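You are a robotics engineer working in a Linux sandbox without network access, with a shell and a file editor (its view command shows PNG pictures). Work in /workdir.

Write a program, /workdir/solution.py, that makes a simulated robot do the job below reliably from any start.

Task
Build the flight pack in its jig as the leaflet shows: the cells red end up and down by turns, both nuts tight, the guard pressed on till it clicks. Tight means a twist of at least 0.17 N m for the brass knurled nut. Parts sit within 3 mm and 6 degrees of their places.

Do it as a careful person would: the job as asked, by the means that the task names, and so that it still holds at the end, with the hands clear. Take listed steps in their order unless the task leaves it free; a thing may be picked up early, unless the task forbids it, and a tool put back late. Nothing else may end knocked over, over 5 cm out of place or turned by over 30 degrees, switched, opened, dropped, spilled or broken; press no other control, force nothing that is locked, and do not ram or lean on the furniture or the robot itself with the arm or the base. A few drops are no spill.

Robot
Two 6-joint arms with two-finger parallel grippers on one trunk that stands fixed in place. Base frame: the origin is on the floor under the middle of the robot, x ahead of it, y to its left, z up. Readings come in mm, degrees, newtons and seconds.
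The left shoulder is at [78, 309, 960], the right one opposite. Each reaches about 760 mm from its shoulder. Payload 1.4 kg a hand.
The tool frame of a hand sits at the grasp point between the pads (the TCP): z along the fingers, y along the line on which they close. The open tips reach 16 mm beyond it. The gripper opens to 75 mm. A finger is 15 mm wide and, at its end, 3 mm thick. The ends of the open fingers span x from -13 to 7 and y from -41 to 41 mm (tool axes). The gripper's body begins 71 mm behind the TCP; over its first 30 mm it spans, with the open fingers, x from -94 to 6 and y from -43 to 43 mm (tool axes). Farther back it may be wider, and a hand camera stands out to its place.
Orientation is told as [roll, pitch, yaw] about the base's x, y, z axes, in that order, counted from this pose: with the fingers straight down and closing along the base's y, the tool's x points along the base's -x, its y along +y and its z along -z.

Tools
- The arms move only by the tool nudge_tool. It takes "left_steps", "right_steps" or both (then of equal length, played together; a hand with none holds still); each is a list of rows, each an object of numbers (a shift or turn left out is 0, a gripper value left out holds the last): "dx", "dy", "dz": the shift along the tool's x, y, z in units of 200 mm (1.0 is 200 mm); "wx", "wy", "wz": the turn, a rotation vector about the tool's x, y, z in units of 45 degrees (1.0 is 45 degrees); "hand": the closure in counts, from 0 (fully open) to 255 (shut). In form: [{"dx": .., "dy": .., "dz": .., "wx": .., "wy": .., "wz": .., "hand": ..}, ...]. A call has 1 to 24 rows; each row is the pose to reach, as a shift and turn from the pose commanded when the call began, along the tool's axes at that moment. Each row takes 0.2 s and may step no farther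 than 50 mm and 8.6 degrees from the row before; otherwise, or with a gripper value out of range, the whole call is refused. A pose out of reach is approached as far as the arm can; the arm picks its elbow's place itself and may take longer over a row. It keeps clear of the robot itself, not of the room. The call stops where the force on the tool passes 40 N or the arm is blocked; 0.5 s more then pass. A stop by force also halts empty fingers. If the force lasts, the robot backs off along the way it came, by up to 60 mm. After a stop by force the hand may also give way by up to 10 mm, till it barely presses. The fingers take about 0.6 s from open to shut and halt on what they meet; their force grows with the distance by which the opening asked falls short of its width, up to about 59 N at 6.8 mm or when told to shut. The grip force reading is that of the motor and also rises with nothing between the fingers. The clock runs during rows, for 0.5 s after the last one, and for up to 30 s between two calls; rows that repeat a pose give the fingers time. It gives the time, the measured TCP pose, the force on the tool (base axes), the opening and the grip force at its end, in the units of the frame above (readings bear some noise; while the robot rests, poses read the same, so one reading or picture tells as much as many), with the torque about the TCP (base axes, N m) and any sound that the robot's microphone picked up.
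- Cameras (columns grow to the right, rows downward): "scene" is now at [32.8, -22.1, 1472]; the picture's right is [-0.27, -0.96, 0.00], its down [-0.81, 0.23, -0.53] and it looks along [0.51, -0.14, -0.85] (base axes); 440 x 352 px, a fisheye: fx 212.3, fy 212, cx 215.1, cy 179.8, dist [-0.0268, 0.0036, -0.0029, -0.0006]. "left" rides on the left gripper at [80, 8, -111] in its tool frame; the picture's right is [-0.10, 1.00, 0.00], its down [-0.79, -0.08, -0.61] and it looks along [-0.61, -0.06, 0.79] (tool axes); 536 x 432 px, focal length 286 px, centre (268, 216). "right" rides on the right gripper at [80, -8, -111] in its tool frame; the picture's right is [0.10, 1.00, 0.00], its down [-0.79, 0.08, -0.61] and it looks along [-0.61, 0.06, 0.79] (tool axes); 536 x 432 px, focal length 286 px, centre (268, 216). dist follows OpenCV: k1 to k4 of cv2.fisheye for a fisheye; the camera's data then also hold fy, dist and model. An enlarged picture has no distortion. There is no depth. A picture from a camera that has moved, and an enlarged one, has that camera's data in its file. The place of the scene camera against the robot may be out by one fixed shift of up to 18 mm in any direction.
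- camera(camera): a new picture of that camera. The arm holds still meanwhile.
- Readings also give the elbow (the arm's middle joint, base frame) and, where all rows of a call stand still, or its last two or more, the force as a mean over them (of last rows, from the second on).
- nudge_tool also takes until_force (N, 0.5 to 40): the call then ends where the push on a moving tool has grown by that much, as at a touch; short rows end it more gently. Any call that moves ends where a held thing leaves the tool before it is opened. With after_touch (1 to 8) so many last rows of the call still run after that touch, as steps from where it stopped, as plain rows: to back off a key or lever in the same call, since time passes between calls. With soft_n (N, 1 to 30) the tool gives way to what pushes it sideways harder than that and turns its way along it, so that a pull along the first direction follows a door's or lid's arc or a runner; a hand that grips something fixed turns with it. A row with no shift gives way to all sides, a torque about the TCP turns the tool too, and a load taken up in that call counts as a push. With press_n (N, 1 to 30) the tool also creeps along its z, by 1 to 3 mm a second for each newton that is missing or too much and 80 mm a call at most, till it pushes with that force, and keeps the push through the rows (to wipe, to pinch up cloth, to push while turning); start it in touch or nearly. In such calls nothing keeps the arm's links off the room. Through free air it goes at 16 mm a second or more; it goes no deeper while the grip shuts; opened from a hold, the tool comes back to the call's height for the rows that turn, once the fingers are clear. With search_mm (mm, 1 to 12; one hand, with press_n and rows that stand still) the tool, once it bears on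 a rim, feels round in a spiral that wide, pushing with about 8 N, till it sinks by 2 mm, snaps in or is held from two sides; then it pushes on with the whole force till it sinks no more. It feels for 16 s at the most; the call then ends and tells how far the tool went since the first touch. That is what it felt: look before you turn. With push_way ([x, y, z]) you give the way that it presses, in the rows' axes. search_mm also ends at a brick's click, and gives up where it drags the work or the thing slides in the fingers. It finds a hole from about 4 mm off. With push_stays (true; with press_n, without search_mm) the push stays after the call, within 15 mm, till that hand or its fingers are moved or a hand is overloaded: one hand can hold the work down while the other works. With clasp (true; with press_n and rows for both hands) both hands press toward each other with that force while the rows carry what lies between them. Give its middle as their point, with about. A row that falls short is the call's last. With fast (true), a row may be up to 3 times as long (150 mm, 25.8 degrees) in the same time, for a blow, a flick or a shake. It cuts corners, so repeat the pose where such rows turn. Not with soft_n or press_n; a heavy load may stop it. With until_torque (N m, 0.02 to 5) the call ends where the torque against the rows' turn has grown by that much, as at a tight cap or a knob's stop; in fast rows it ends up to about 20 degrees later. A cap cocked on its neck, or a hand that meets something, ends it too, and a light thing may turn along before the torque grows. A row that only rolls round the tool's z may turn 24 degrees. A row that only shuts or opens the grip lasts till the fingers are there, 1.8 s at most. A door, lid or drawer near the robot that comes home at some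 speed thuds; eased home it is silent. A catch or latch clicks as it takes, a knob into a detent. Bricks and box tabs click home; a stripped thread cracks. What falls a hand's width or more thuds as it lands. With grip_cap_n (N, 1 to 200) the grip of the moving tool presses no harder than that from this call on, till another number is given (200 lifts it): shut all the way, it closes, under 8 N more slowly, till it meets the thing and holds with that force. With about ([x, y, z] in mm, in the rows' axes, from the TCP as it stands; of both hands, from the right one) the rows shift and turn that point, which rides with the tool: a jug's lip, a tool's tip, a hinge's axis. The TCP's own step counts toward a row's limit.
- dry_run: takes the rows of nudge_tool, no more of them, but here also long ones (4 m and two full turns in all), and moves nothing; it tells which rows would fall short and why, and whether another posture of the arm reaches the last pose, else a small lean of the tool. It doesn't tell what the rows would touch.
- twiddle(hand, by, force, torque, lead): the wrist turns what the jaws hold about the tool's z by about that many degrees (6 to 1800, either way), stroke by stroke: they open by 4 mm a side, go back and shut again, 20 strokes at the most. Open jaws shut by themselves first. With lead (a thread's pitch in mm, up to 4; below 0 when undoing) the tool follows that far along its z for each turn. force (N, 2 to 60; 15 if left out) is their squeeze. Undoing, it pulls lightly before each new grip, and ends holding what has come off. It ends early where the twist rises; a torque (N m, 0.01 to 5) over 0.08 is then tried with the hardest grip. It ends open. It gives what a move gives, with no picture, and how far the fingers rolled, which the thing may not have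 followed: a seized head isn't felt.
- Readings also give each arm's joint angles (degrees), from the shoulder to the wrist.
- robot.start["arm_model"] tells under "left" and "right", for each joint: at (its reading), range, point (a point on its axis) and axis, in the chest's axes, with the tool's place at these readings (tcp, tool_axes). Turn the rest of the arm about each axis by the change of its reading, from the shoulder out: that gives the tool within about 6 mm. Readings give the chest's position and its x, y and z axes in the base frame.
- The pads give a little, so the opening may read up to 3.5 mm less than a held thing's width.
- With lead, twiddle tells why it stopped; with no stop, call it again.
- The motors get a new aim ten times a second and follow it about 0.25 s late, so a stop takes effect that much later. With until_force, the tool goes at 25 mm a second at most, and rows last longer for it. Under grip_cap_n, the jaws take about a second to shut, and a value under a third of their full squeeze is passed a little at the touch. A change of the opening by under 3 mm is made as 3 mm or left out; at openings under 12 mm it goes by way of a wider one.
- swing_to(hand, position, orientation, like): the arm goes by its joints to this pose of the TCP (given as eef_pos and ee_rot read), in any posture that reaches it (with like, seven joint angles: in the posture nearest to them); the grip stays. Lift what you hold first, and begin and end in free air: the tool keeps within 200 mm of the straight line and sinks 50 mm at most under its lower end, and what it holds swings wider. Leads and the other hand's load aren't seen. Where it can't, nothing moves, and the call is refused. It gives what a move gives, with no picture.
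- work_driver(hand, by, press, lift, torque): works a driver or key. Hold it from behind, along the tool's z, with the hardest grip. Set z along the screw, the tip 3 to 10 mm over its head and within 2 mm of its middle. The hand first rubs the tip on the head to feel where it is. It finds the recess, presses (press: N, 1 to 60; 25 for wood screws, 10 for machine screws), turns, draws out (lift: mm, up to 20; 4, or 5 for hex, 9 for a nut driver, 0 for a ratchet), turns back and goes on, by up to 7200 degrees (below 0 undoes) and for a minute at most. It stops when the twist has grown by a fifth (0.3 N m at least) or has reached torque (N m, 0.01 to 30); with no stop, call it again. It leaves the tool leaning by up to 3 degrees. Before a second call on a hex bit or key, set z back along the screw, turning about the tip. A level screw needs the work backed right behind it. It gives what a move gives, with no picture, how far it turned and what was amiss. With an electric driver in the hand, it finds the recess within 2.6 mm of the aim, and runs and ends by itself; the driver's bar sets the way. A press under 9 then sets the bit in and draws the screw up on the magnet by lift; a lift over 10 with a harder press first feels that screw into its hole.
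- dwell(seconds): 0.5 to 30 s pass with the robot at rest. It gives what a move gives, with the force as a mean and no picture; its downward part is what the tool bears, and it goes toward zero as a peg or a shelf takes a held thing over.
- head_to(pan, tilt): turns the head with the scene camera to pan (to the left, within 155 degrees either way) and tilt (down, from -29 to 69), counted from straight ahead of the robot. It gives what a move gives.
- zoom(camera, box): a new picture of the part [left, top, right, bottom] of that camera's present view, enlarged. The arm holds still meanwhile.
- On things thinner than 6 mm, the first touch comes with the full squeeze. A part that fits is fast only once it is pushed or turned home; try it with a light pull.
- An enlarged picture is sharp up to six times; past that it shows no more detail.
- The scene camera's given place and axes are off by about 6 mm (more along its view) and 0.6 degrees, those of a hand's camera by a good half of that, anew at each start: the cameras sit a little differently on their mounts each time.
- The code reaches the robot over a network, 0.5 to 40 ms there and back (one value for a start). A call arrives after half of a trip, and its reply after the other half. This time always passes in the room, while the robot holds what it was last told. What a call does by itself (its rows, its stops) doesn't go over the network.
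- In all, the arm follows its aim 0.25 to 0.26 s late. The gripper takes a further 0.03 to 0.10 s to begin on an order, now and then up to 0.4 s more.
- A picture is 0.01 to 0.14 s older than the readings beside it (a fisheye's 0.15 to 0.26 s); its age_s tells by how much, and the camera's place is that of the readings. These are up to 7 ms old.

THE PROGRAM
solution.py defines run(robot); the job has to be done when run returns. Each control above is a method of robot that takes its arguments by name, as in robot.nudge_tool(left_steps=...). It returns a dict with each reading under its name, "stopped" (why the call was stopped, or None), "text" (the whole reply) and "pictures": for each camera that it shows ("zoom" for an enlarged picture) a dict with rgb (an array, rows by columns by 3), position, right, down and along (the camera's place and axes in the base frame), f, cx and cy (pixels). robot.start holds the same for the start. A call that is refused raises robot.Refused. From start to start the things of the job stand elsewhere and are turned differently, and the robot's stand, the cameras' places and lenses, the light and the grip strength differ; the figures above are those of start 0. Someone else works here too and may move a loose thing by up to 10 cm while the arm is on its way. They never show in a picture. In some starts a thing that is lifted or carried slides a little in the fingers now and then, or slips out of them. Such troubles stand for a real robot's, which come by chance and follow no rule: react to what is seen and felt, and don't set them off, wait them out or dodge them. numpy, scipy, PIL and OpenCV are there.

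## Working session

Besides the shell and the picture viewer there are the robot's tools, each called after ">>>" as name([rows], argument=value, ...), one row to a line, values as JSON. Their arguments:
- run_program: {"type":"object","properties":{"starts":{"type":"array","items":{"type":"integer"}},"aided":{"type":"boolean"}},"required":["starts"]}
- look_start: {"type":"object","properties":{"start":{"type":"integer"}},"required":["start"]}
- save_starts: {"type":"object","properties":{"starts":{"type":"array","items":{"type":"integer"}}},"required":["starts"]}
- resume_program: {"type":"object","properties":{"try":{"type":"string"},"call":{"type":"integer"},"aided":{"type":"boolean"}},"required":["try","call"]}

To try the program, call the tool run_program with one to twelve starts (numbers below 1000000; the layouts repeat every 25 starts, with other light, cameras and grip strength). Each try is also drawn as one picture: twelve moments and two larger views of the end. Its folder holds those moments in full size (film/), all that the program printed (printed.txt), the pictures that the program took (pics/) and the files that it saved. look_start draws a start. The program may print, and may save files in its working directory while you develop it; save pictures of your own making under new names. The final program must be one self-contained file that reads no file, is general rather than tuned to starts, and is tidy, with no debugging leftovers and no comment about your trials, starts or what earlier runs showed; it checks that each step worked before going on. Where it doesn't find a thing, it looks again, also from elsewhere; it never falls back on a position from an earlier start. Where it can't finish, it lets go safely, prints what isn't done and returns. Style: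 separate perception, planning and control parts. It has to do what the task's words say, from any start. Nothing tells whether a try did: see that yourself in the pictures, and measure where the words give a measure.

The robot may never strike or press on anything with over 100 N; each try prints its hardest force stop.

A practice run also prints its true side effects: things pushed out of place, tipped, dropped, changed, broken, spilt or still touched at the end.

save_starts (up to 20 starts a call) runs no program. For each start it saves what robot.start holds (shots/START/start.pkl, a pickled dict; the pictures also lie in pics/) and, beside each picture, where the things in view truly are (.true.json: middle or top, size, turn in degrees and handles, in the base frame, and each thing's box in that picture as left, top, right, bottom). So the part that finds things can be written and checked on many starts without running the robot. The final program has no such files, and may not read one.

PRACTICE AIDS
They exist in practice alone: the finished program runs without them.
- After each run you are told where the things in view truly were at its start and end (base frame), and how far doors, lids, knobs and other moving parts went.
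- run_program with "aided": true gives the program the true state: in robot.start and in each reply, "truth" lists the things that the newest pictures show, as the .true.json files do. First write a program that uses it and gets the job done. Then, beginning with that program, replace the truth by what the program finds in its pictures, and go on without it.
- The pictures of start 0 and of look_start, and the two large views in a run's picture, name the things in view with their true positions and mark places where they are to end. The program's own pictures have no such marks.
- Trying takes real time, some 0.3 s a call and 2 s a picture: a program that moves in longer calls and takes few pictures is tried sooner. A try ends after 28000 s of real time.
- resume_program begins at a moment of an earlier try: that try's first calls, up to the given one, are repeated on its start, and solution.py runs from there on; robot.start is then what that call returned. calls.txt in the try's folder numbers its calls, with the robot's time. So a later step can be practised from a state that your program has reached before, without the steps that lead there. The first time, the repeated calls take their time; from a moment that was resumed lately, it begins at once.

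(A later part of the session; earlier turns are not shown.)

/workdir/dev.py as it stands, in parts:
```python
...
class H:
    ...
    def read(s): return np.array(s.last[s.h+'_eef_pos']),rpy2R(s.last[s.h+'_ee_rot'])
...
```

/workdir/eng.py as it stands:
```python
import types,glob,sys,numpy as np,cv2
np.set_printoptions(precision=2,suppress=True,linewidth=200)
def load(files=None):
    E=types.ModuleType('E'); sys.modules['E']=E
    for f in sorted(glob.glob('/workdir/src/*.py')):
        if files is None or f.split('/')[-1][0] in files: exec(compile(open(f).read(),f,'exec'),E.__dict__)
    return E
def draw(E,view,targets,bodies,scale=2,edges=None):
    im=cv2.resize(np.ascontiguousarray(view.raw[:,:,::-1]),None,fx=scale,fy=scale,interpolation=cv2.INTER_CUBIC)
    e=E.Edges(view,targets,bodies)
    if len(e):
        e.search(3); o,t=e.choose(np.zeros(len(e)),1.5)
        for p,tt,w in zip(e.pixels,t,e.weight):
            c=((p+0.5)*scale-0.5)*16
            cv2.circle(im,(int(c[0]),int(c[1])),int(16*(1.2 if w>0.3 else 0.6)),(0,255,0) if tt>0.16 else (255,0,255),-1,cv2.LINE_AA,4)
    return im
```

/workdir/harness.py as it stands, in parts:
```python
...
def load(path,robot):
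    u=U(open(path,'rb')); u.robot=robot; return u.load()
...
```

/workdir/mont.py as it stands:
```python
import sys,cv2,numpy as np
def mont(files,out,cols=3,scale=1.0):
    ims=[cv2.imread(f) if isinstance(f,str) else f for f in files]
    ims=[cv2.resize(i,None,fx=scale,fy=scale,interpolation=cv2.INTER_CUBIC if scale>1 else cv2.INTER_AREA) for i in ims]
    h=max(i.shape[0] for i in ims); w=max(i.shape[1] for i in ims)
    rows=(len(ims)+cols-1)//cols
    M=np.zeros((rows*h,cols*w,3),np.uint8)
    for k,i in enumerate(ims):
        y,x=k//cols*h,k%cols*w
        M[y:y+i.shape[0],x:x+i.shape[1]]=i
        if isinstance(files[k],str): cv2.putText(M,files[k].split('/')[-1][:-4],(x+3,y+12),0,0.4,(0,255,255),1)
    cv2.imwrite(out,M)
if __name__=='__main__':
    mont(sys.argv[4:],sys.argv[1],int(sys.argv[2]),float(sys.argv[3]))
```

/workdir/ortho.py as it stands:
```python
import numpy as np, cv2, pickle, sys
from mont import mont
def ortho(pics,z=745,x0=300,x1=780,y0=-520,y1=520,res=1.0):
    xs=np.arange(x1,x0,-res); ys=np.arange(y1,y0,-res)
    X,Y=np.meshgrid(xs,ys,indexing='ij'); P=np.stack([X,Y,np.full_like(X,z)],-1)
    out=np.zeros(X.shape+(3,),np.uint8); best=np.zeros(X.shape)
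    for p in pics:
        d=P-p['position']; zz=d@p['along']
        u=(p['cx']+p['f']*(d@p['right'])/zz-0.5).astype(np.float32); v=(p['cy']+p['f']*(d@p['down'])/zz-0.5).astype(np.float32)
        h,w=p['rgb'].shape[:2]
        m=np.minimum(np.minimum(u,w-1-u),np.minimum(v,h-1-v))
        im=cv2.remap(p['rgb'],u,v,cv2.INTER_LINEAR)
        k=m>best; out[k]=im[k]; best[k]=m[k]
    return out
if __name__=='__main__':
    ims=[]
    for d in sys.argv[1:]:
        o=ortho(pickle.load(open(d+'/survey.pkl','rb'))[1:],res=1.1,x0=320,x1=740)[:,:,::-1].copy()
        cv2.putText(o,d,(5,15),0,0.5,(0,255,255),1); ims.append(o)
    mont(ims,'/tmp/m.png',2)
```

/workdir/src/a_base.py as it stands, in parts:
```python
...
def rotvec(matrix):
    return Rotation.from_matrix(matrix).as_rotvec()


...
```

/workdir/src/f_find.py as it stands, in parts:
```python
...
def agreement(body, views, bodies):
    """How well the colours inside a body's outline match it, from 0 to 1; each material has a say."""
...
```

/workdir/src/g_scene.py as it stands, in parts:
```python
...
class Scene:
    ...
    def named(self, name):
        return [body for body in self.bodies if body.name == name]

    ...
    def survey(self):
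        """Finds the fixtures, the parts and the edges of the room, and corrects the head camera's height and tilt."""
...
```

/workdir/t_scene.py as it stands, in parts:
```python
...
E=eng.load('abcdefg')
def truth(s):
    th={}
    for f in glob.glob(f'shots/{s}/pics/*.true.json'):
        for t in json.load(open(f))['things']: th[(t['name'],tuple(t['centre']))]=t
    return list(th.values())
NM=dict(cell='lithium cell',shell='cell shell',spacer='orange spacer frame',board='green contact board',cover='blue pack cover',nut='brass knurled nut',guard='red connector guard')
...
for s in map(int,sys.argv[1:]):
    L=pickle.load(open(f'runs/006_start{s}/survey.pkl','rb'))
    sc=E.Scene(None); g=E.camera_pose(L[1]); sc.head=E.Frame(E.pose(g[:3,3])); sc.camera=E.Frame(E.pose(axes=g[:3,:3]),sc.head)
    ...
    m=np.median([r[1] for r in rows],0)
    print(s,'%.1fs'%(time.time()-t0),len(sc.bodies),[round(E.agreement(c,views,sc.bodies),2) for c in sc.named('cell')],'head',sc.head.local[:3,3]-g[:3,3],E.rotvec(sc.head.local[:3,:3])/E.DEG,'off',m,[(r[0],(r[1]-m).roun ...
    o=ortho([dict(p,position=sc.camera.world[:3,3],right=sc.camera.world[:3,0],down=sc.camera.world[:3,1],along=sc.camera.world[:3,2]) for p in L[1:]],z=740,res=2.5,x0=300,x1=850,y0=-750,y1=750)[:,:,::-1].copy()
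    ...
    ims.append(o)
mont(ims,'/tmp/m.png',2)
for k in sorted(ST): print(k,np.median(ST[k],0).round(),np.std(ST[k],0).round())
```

>>> run_program(starts=[10,11,12,13,14,15,16,17,18,19], aided=true)

```text
start 10: the program ran to its end; ended at 15 s after 9 calls; force stops 0; side effects: none; picture: runs/034_start10/film.png
truly, at the start (base frame, mm): cell shell middle [444.0, -188.0, 786.0], turned -96.0 degrees; lithium cell middle [513.0, 271.0, 776.0], turned -90.0 degrees; lithium cell middle [513.0, 323.0, 776.0], turned -90.0 degrees; lithium cell middle [569.0, 219.0, 776.0], turned -90.0 degrees; lithium cell middle [569.0, 323.0, 776.0], turned -90.0 degrees; lithium cell middle [513.0, 219.0, 776.0], turned -90.0 degrees; lithium cell middle [569.0, 271.0, 776.0], turned -90.0 degrees; orange spacer frame middle [491.0, -204.0, 745.0], turned -90.0 degrees; blue pack cover middle [629.0, -312.0, 745.0], turned -105.0 degrees; brass knurled nut middle [435.0, 239.0, 746.0], turned -76.0 degrees; brass knurled nut middle [458.0, 337.0, 746.0], turned 19.0 degrees; red connector guard middle [406.0, 386.0, 747.0], turned 64.0 degrees
truly, at the end (base frame, mm): cell shell middle [444.0, -188.0, 786.0], turned -96.0 degrees; lithium cell middle [513.0, 271.0, 776.0], turned -90.0 degrees; lithium cell middle [513.0, 323.0, 776.0], turned -90.0 degrees; lithium cell middle [569.0, 219.0, 776.0], turned -90.0 degrees; lithium cell middle [569.0, 323.0, 776.0], turned -90.0 degrees; lithium cell middle [513.0, 219.0, 776.0], turned -90.0 degrees; lithium cell middle [569.0, 271.0, 776.0], turned -90.0 degrees; orange spacer frame middle [491.0, -204.0, 745.0], turned -90.0 degrees; green contact board middle [641.0, -286.0,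 760.0], turned -105.0 degrees; blue pack cover middle [629.0, -312.0, 745.0], turned -105.0 degrees; brass knurled nut middle [435.0, 239.0, 746.0], turned -76.0 degrees; brass knurled nut middle [458.0, 337.0, 746.0], turned 19.0 degrees; red connector guard middle [406.0, 386.0, 747.0], turned 64.0 degrees

start 11: the program ran to its end; ended at 16 s after 9 calls; force stops 0; side effects: none; picture: runs/034_start11/film.png
truly, at the start (base frame, mm): cell shell middle [362.0, 33.0, 786.0], turned -102.0 degrees; lithium cell middle [442.0, 341.0, 776.0], turned -90.0 degrees; lithium cell middle [442.0, 393.0, 776.0], turned -90.0 degrees; lithium cell middle [498.0, 289.0, 776.0], turned -90.0 degrees; lithium cell middle [498.0, 393.0, 776.0], turned -90.0 degrees; lithium cell middle [442.0, 289.0, 776.0], turned -90.0 degrees; lithium cell middle [498.0, 341.0, 776.0], turned -90.0 degrees; orange spacer frame middle [420.0, -134.0, 745.0], turned -90.0 degrees; green contact board middle [582.0, -182.0, 758.0], turned -163.0 degrees; blue pack cover middle [617.0, -143.0, 745.0], turned -57.0 degrees; brass knurled nut middle [435.0, 219.0, 746.0], turned -67.0 degrees; brass knurled nut middle [347.0, 268.0, 746.0], turned 51.0 degrees; red connector guard middle [528.0, 459.0, 747.0], turned 144.0 degrees
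truly, at the end (base frame, mm): cell shell middle [362.0, 33.0, 786.0], turned -102.0 degrees; lithium cell middle [442.0, 341.0, 776.0], turned -90.0 degrees; lithium cell middle [442.0, 393.0, 776.0], turned -90.0 degrees; lithium cell middle [498.0, 289.0, 776.0], turned -90.0 degrees; lithium cell middle [498.0, 393.0, 776.0], turned -90.0 degrees; lithium cell middle [442.0, 289.0, 776.0], turned -90.0 degrees; lithium cell middle [498.0, 341.0, 776.0], turned -90.0 degrees; orange spacer frame middle [420.0, -134.0, 745.0], turned -90.0 degrees; green contact board middle [582.0, -182.0, 758.0], turned -163.0 degrees; blue pack cover middle [617.0, -143.0, 745.0], turned -57.0 degrees; brass knurled nut middle [435.0, 219.0, 746.0], turned -67.0 degrees; brass knurled nut middle [347.0, 268.0, 746.0], turned 51.0 degrees; red connector guard middle [528.0, 459.0, 747.0], turned 144.0 degrees

start 12: the program ran to its end; ended at 14 s after 9 calls; force stops 0; side effects: none; picture: runs/034_start12/film.png
truly, at the start (base frame, mm): cell shell middle [439.0, -305.0, 786.0], turned -73.0 degrees; lithium cell middle [478.0, 164.0, 776.0], turned -90.0 degrees; lithium cell middle [478.0, 216.0, 776.0], turned -90.0 degrees; lithium cell middle [534.0, 112.0, 776.0], turned -90.0 degrees; lithium cell middle [534.0, 216.0, 776.0], turned -90.0 degrees; lithium cell middle [478.0, 112.0, 776.0], turned -90.0 degrees; lithium cell middle [534.0, 164.0, 776.0], turned -90.0 degrees; orange spacer frame middle [404.0, -75.0, 745.0], turned 111.0 degrees; blue pack cover middle [583.0, -411.0, 745.0], turned 15.0 degrees; brass knurled nut middle [407.0, 96.0, 746.0], turned -24.0 degrees; brass knurled nut middle [386.0, 144.0, 746.0],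 turned -94.0 degrees; red connector guard middle [388.0, 232.0, 747.0], turned 102.0 degrees
truly, at the end (base frame, mm): cell shell middle [439.0, -305.0, 786.0], turned -73.0 degrees; lithium cell middle [478.0, 164.0, 776.0], turned -90.0 degrees; lithium cell middle [478.0, 216.0, 776.0], turned -90.0 degrees; lithium cell middle [534.0, 112.0, 776.0], turned -90.0 degrees; lithium cell middle [534.0, 216.0, 776.0], turned -90.0 degrees; lithium cell middle [478.0, 112.0, 776.0], turned -90.0 degrees; lithium cell middle [534.0, 164.0, 776.0], turned -90.0 degrees; orange spacer frame middle [404.0, -75.0, 745.0], turned 111.0 degrees; green contact board middle [620.0, -394.0, 761.0], turned 102.0 degrees; blue pack cover middle [583.0, -411.0, 745.0], turned 15.0 degrees; brass knurled nut middle [407.0, 96.0, 746.0], turned -24.0 degrees; brass knurled nut middle [386.0, 144.0, 746.0], turned -94.0 degrees; red connector guard middle [388.0, 232.0, 747.0], turned 102.0 degrees

start 13: the program ran to its end; ended at 11 s after 8 calls; force stops 0; side effects: none; picture: runs/034_start13/film.png
truly, at the start (base frame, mm): cell shell middle [445.0, -193.0, 786.0], turned -86.0 degrees; lithium cell middle [513.0, 200.0, 776.0], turned -90.0 degrees; lithium cell middle [513.0, 252.0, 776.0], turned -90.0 degrees; lithium cell middle [569.0, 148.0, 776.0], turned -90.0 degrees; lithium cell middle [569.0, 252.0, 776.0], turned -90.0 degrees; lithium cell middle [513.0, 148.0, 776.0], turned -90.0 degrees; lithium cell middle [569.0, 200.0, 776.0], turned -90.0 degrees; orange spacer frame middle [520.0, -272.0, 745.0], turned -87.0 degrees; green contact board middle [625.0, -293.0, 758.0], turned 0.0 degrees; blue pack cover middle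 [663.0, -318.0, 745.0], turned 56.0 degrees; red connector guard middle [550.0, 305.0, 747.0], turned -94.0 degrees
truly, at the end (base frame, mm): cell shell middle [445.0, -193.0, 786.0], turned -86.0 degrees; lithium cell middle [513.0, 200.0, 776.0], turned -90.0 degrees; lithium cell middle [513.0, 252.0, 776.0], turned -90.0 degrees; lithium cell middle [569.0, 148.0, 776.0], turned -90.0 degrees; lithium cell middle [569.0, 252.0, 776.0], turned -90.0 degrees; lithium cell middle [513.0, 148.0, 776.0], turned -90.0 degrees; lithium cell middle [569.0, 200.0, 776.0], turned -90.0 degrees; orange spacer frame middle [520.0, -272.0, 745.0], turned -87.0 degrees; green contact board middle [625.0, -293.0, 758.0], turned 0.0 degrees; blue pack cover middle [663.0, -318.0, 745.0], turned 56.0 degrees; red connector guard middle [550.0, 305.0, 747.0], turned -94.0 degrees

start 14: the program ran to its end; ended at 11 s after 8 calls; force stops 0; side effects: none; picture: runs/034_start14/film.png
truly, at the start (base frame, mm): cell shell middle [444.0, -327.0, 786.0], turned -66.0 degrees; lithium cell middle [513.0, 200.0, 776.0], turned -90.0 degrees; lithium cell middle [513.0, 252.0, 776.0], turned -90.0 degrees; lithium cell middle [569.0, 148.0, 776.0], turned -90.0 degrees; lithium cell middle [569.0, 252.0, 776.0], turned -90.0 degrees; lithium cell middle [513.0, 148.0, 776.0], turned -90.0 degrees; lithium cell middle [569.0, 200.0, 776.0], turned -90.0 degrees; orange spacer frame middle [468.0, -144.0, 745.0], turned -65.0 degrees; green contact board middle [624.0, -347.0, 759.0], turned -27.0 degrees; blue pack cover middle [607.0, -278.0, 745.0], turned -100.0 degrees; red connector guard middle [475.0, 373.0, 747.0], turned -122.0 degrees
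truly, at the end (base frame, mm): cell shell middle [444.0, -327.0, 786.0], turned -66.0 degrees; lithium cell middle [513.0, 200.0, 776.0], turned -90.0 degrees; lithium cell middle [513.0, 252.0, 776.0], turned -90.0 degrees; lithium cell middle [569.0, 148.0, 776.0], turned -90.0 degrees; lithium cell middle [569.0, 252.0, 776.0], turned -90.0 degrees; lithium cell middle [513.0, 148.0, 776.0], turned -90.0 degrees; lithium cell middle [569.0, 200.0, 776.0], turned -90.0 degrees; orange spacer frame middle [468.0, -144.0, 745.0], turned -65.0 degrees; green contact board middle [624.0, -347.0, 759.0], turned -27.0 degrees; blue pack cover middle [607.0, -278.0, 745.0], turned -100.0 degrees; red connector guard middle [475.0, 373.0, 747.0], turned -122.0 degrees

start 15: the program ran to its end; ended at 15 s after 9 calls; force stops 0; side effects: none; picture: runs/034_start15/film.png
truly, at the start (base frame, mm): cell shell middle [436.0, -235.0, 786.0], turned -95.0 degrees; lithium cell middle [513.0, 270.0, 776.0], turned -90.0 degrees; lithium cell middle [513.0, 322.0, 776.0], turned -90.0 degrees; lithium cell middle [569.0, 218.0, 776.0], turned -90.0 degrees; lithium cell middle [569.0, 322.0, 776.0], turned -90.0 degrees; lithium cell middle [513.0, 218.0, 776.0], turned -90.0 degrees; lithium cell middle [569.0, 270.0, 776.0], turned -90.0 degrees; orange spacer frame middle [502.0, -188.0, 745.0], turned -91.0 degrees; green contact board middle [510.0, -317.0, 758.0], turned 46.0 degrees; blue pack cover middle [678.0, -195.0, 745.0], turned -39.0 degrees; brass knurled nut middle [432.0, 31.0, 746.0], turned -71.0 degrees; brass knurled nut middle [414.0, 256.0, 746.0], turned -157.0 degrees; red connector guard middle [437.0, 338.0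, 747.0], turned 14.0 degrees
truly, at the end (base frame, mm): cell shell middle [436.0, -235.0, 786.0], turned -95.0 degrees; lithium cell middle [513.0, 270.0, 776.0], turned -90.0 degrees; lithium cell middle [513.0, 322.0, 776.0], turned -90.0 degrees; lithium cell middle [569.0, 218.0, 776.0], turned -90.0 degrees; lithium cell middle [569.0, 322.0, 776.0], turned -90.0 degrees; lithium cell middle [513.0, 218.0, 776.0], turned -90.0 degrees; lithium cell middle [569.0, 270.0, 776.0], turned -90.0 degrees; orange spacer frame middle [502.0, -188.0, 745.0], turned -91.0 degrees; green contact board middle [510.0, -317.0, 758.0], turned 46.0 degrees; blue pack cover middle [678.0, -195.0, 745.0], turned -39.0 degrees; brass knurled nut middle [414.0, 256.0, 746.0], turned -157.0 degrees; red connector guard middle [437.0, 338.0, 747.0], turned 14.0 degrees

start 16: the program ran to its end; ended at 19 s after 10 calls; force stops 0; side effects: none; picture: runs/034_start16/film.png
truly, at the start (base frame, mm): cell shell middle [377.0, 170.0, 786.0], turned -60.0 degrees; lithium cell middle [442.0, 341.0, 776.0], turned -90.0 degrees; lithium cell middle [442.0, 393.0, 776.0], turned -90.0 degrees; lithium cell middle [498.0, 289.0, 776.0], turned -90.0 degrees; lithium cell middle [498.0, 393.0, 776.0], turned -90.0 degrees; lithium cell middle [442.0, 289.0, 776.0], turned -90.0 degrees; lithium cell middle [498.0, 341.0, 776.0], turned -90.0 degrees; orange spacer frame middle [378.0, -103.0, 745.0], turned 134.0 degrees; green contact board middle [433.0, -47.0, 755.0], turned -175.0 degrees; blue pack cover middle [597.0, -164.0, 745.0], turned -33.0 degrees; brass knurled nut middle [383.0, 279.0, 746.0], turned -89.0 degrees; brass knurled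 nut middle [341.0, 372.0, 746.0], turned -67.0 degrees; red connector guard middle [375.0, 336.0, 747.0], turned -14.0 degrees
truly, at the end (base frame, mm): cell shell middle [377.0, 170.0, 786.0], turned -60.0 degrees; lithium cell middle [442.0, 341.0, 776.0], turned -90.0 degrees; lithium cell middle [442.0, 393.0, 776.0], turned -90.0 degrees; lithium cell middle [498.0, 289.0, 776.0], turned -90.0 degrees; lithium cell middle [498.0, 393.0, 776.0], turned -90.0 degrees; lithium cell middle [442.0, 289.0, 776.0], turned -90.0 degrees; lithium cell middle [498.0, 341.0, 776.0], turned -90.0 degrees; orange spacer frame middle [378.0, -103.0, 745.0], turned 134.0 degrees; green contact board middle [433.0, -47.0, 755.0], turned -175.0 degrees; blue pack cover middle [597.0, -164.0, 745.0], turned -33.0 degrees; brass knurled nut middle [383.0, 279.0, 746.0], turned -89.0 degrees; brass knurled nut middle [341.0, 372.0, 746.0], turned -67.0 degrees; red connector guard middle [375.0, 336.0, 747.0], turned -14.0 degrees

start 17: the program ran to its end; ended at 13 s after 9 calls; force stops 0; side effects: none; picture: runs/034_start17/film.png
truly, at the start (base frame, mm): cell shell middle [387.0, -174.0, 786.0], turned -87.0 degrees; lithium cell middle [442.0, 341.0, 776.0], turned -90.0 degrees; lithium cell middle [442.0, 393.0, 776.0], turned -90.0 degrees; lithium cell middle [498.0, 289.0, 776.0], turned -90.0 degrees; lithium cell middle [442.0, 289.0, 776.0], turned -90.0 degrees; lithium cell middle [498.0, 341.0, 776.0], turned -90.0 degrees; orange spacer frame middle [420.0, -134.0, 745.0], turned -90.0 degrees; green contact board middle [484.0, -45.0, 764.0], turned 90.0 degrees; blue pack cover middle [605.0, -164.0, 745.0], turned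 143.0 degrees; brass knurled nut middle [397.0, 184.0, 746.0], turned -90.0 degrees; brass knurled nut middle [346.0, 372.0, 746.0], turned -62.0 degrees; red connector guard middle [340.0, 425.0, 747.0], turned -170.0 degrees; flight pack leaflet middle [739.0, 106.0, 885.0], turned -90.0 degrees
truly, at the end (base frame, mm): cell shell middle [387.0, -174.0, 786.0], turned -87.0 degrees; lithium cell middle [442.0, 341.0, 776.0], turned -90.0 degrees; lithium cell middle [442.0, 393.0, 776.0], turned -90.0 degrees; lithium cell middle [498.0, 289.0, 776.0], turned -90.0 degrees; lithium cell middle [498.0, 393.0, 776.0], turned -90.0 degrees; lithium cell middle [442.0, 289.0, 776.0], turned -90.0 degrees; lithium cell middle [498.0, 341.0, 776.0], turned -90.0 degrees; orange spacer frame middle [420.0, -134.0, 745.0], turned -90.0 degrees; green contact board middle [484.0, -45.0, 764.0], turned 90.0 degrees; blue pack cover middle [605.0, -164.0, 745.0], turned 143.0 degrees; brass knurled nut middle [397.0, 184.0, 746.0], turned -90.0 degrees; brass knurled nut middle [346.0, 372.0, 746.0], turned -62.0 degrees; red connector guard middle [340.0, 425.0, 747.0], turned -170.0 degrees

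start 18: the program ran to its end; ended at 15 s after 9 calls; force stops 0; side effects: none; picture: runs/034_start18/film.png
truly, at the start (base frame, mm): cell shell middle [424.0, -251.0, 786.0], turned -96.0 degrees; lithium cell middle [513.0, 200.0, 776.0], turned -90.0 degrees; lithium cell middle [513.0, 252.0, 776.0], turned -90.0 degrees; lithium cell middle [569.0, 252.0, 776.0], turned -90.0 degrees; lithium cell middle [513.0, 148.0, 776.0], turned -90.0 degrees; orange spacer frame middle [490.0, -279.0, 745.0], turned -94.0 degrees; blue pack cover middle [623.0, -257.0, 745.0], turned -68.0 degrees; brass knurled nut middle [406.0, 74.0, 746.0], turned -126.0 degrees; brass knurled nut middle [451.0, 190.0, 746.0], turned -106.0 degrees; red connector guard middle [452.0, 295.0, 747.0], turned -116.0 degrees
truly, at the end (base frame, mm): cell shell middle [424.0, -251.0, 786.0], turned -96.0 degrees; lithium cell middle [513.0, 200.0, 776.0], turned -90.0 degrees; lithium cell middle [513.0, 252.0, 776.0], turned -90.0 degrees; lithium cell middle [569.0, 148.0, 776.0], turned -90.0 degrees; lithium cell middle [569.0, 252.0, 776.0], turned -90.0 degrees; lithium cell middle [513.0, 148.0, 776.0], turned -90.0 degrees; lithium cell middle [569.0, 200.0, 776.0], turned -90.0 degrees; orange spacer frame middle [490.0, -279.0, 745.0], turned -94.0 degrees; green contact board middle [650.0, -291.0, 760.0], turned -98.0 degrees; blue pack cover middle [623.0, -257.0, 745.0], turned -68.0 degrees; brass knurled nut middle [406.0, 74.0, 746.0], turned -126.0 degrees; brass knurled nut middle [451.0, 190.0, 746.0], turned -106.0 degrees; red connector guard middle [452.0, 295.0, 747.0], turned -116.0 degrees

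start 19: the program ran to its end; ended at 15 s after 9 calls; force stops 0; side effects: none; picture: runs/034_start19/film.png
truly, at the start (base frame, mm): cell shell middle [403.0, 4.0, 786.0], turned -122.0 degrees; lithium cell middle [478.0, 235.0, 776.0], turned -90.0 degrees; lithium cell middle [478.0, 287.0, 776.0], turned -90.0 degrees; lithium cell middle [534.0, 183.0, 776.0], turned -90.0 degrees; lithium cell middle [534.0, 287.0, 776.0], turned -90.0 degrees; lithium cell middle [448.0, 168.0, 772.0], turned -20.0 degrees; lithium cell middle [534.0, 235.0, 776.0], turned -90.0 degrees; orange spacer frame middle [440.0, -184.0, 745.0], turned -117.0 degrees; green contact board middle [477.0, -119.0, 762.0], turned 18.0 degrees; blue pack cover middle [606.0, -280.0, 745.0], turned 71.0 degrees; brass knurled nut middle [405.0, 146.0, 746.0], turned -162.0 degrees; brass knurled nut middle [410.0, 294.0, 746.0], turned -71.0 degrees; red connector guard middle [467.0, 378.0, 747.0], turned 76.0 degrees
truly, at the end (base frame, mm): cell shell middle [403.0, 4.0, 786.0], turned -122.0 degrees; lithium cell middle [478.0, 235.0, 776.0], turned -90.0 degrees; lithium cell middle [478.0, 287.0, 776.0], turned -90.0 degrees; lithium cell middle [534.0, 183.0, 776.0], turned -90.0 degrees; lithium cell middle [534.0, 287.0, 776.0], turned -90.0 degrees; lithium cell middle [448.0, 168.0, 772.0], turned -20.0 degrees; lithium cell middle [534.0, 235.0, 776.0], turned -90.0 degrees; orange spacer frame middle [440.0, -184.0, 745.0], turned -117.0 degrees; green contact board middle [477.0, -119.0, 762.0], turned 18.0 degrees; blue pack cover middle [606.0, -280.0, 745.0], turned 71.0 degrees; brass knurled nut middle [405.0, 146.0, 746.0],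 turned -162.0 degrees; brass knurled nut middle [410.0, 294.0, 746.0], turned -71.0 degrees; red connector guard middle [467.0, 378.0, 747.0], turned 76.0 degrees
```

```bash
cd /workdir
sed -i "s#L=pickle.load(open(f'runs/006_start{s}/survey.pkl','rb'))#L=pickle.load(open(f'runs/{\"006\" if s<10 else \"034\"}_start{s}/survey.pkl','rb'))#; s#^for k in sorted(ST).*##" t_scene.py
python - <<'EOF'
s=open('/workdir/t_scene.py').read()
s=s.replace("    return list(th.values())","    if s>=10:\n        for t in pickle.load(open(f'runs/034_start{s}/truth.pkl','rb')): th[(t['name'],tuple(t['centre']))]=t\n    return list(th.values())")
s=s.replace("mont(ims,'/tmp/m.png',2)","mont(ims,'/tmp/m.png',2)")
s=s.replace("len(sc.bodies),[round(E.agreement(c,views,sc.bodies),2) for c in sc.named('cell')],'head',sc.head.local[:3,3]-g[:3,3],E.rotvec(sc.head.local[:3,:3])/E.DEG,","len(sc.bodies),")
open('/workdir/t_scene.py','w').write(s)
EOF
python t_scene.py 10 11 12 13 14 15 16 17 18 19
```

```text
10 10.9s 16 off [ -4.38 -10.6    0.52] [('shell', [-7.6, 1.7, -0.0], -1, 0), ('board', [-8.0, -2.2, -1.1], -2, 1), ('spacer', [-7.2, 0.1, -0.6], -1, 0), ('cover', [-9.1, -1.8, -0.7], 179, 0), ('guard', [2.5, 2.5, -0.5], -1, 0)]
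11 12.0s 16 off [-6.2  -5.02  0.52] [('guard', [-0.0, 4.8, -0.5], 85, 0)]
12 11.0s 16 off [ 1.85 -0.49  0.52] [('shell', [-2.7, 0.0, -0.0], 0, 0), ('board', [-2.6, -1.4, -2.2], 0, 0), ('cover', [-3.5, -0.4, -0.7], 0, 0)]
13 11.3s 16 off [-3.24  8.79  0.53] [('board', [3.4, 0.4, -1.3], 0, 1), ('cover', [2.8, 0.1, -0.7], 0, 0), ('guard', [-0.9, 0.2, -0.5], -8, 0)]
14 10.9s 16 off [-3.09  6.89  0.53] []
15 10.8s 16 off [-11.37  10.28   0.52] [('board', [2.9, -0.1, -1.7], 1, 0)]
16 11.4s 16 off [0.13 7.43 0.52] []
17 11.4s 16 off [11.54 -4.88  0.52] [('shell', [-6.9, 0.5, -0.0], -1, 0), ('board', [-4.7, -0.9, -1.0], -1, 0), ('spacer', [-5.6, 0.2, -0.6], -1, 0), ('cover', [-6.5, -2.5, -0.7], -1, 0)]
18 10.7s 16 off [-4.09 -5.42  0.52] []
19 11.6s 15 off [-12.93   1.41   0.52] []
```

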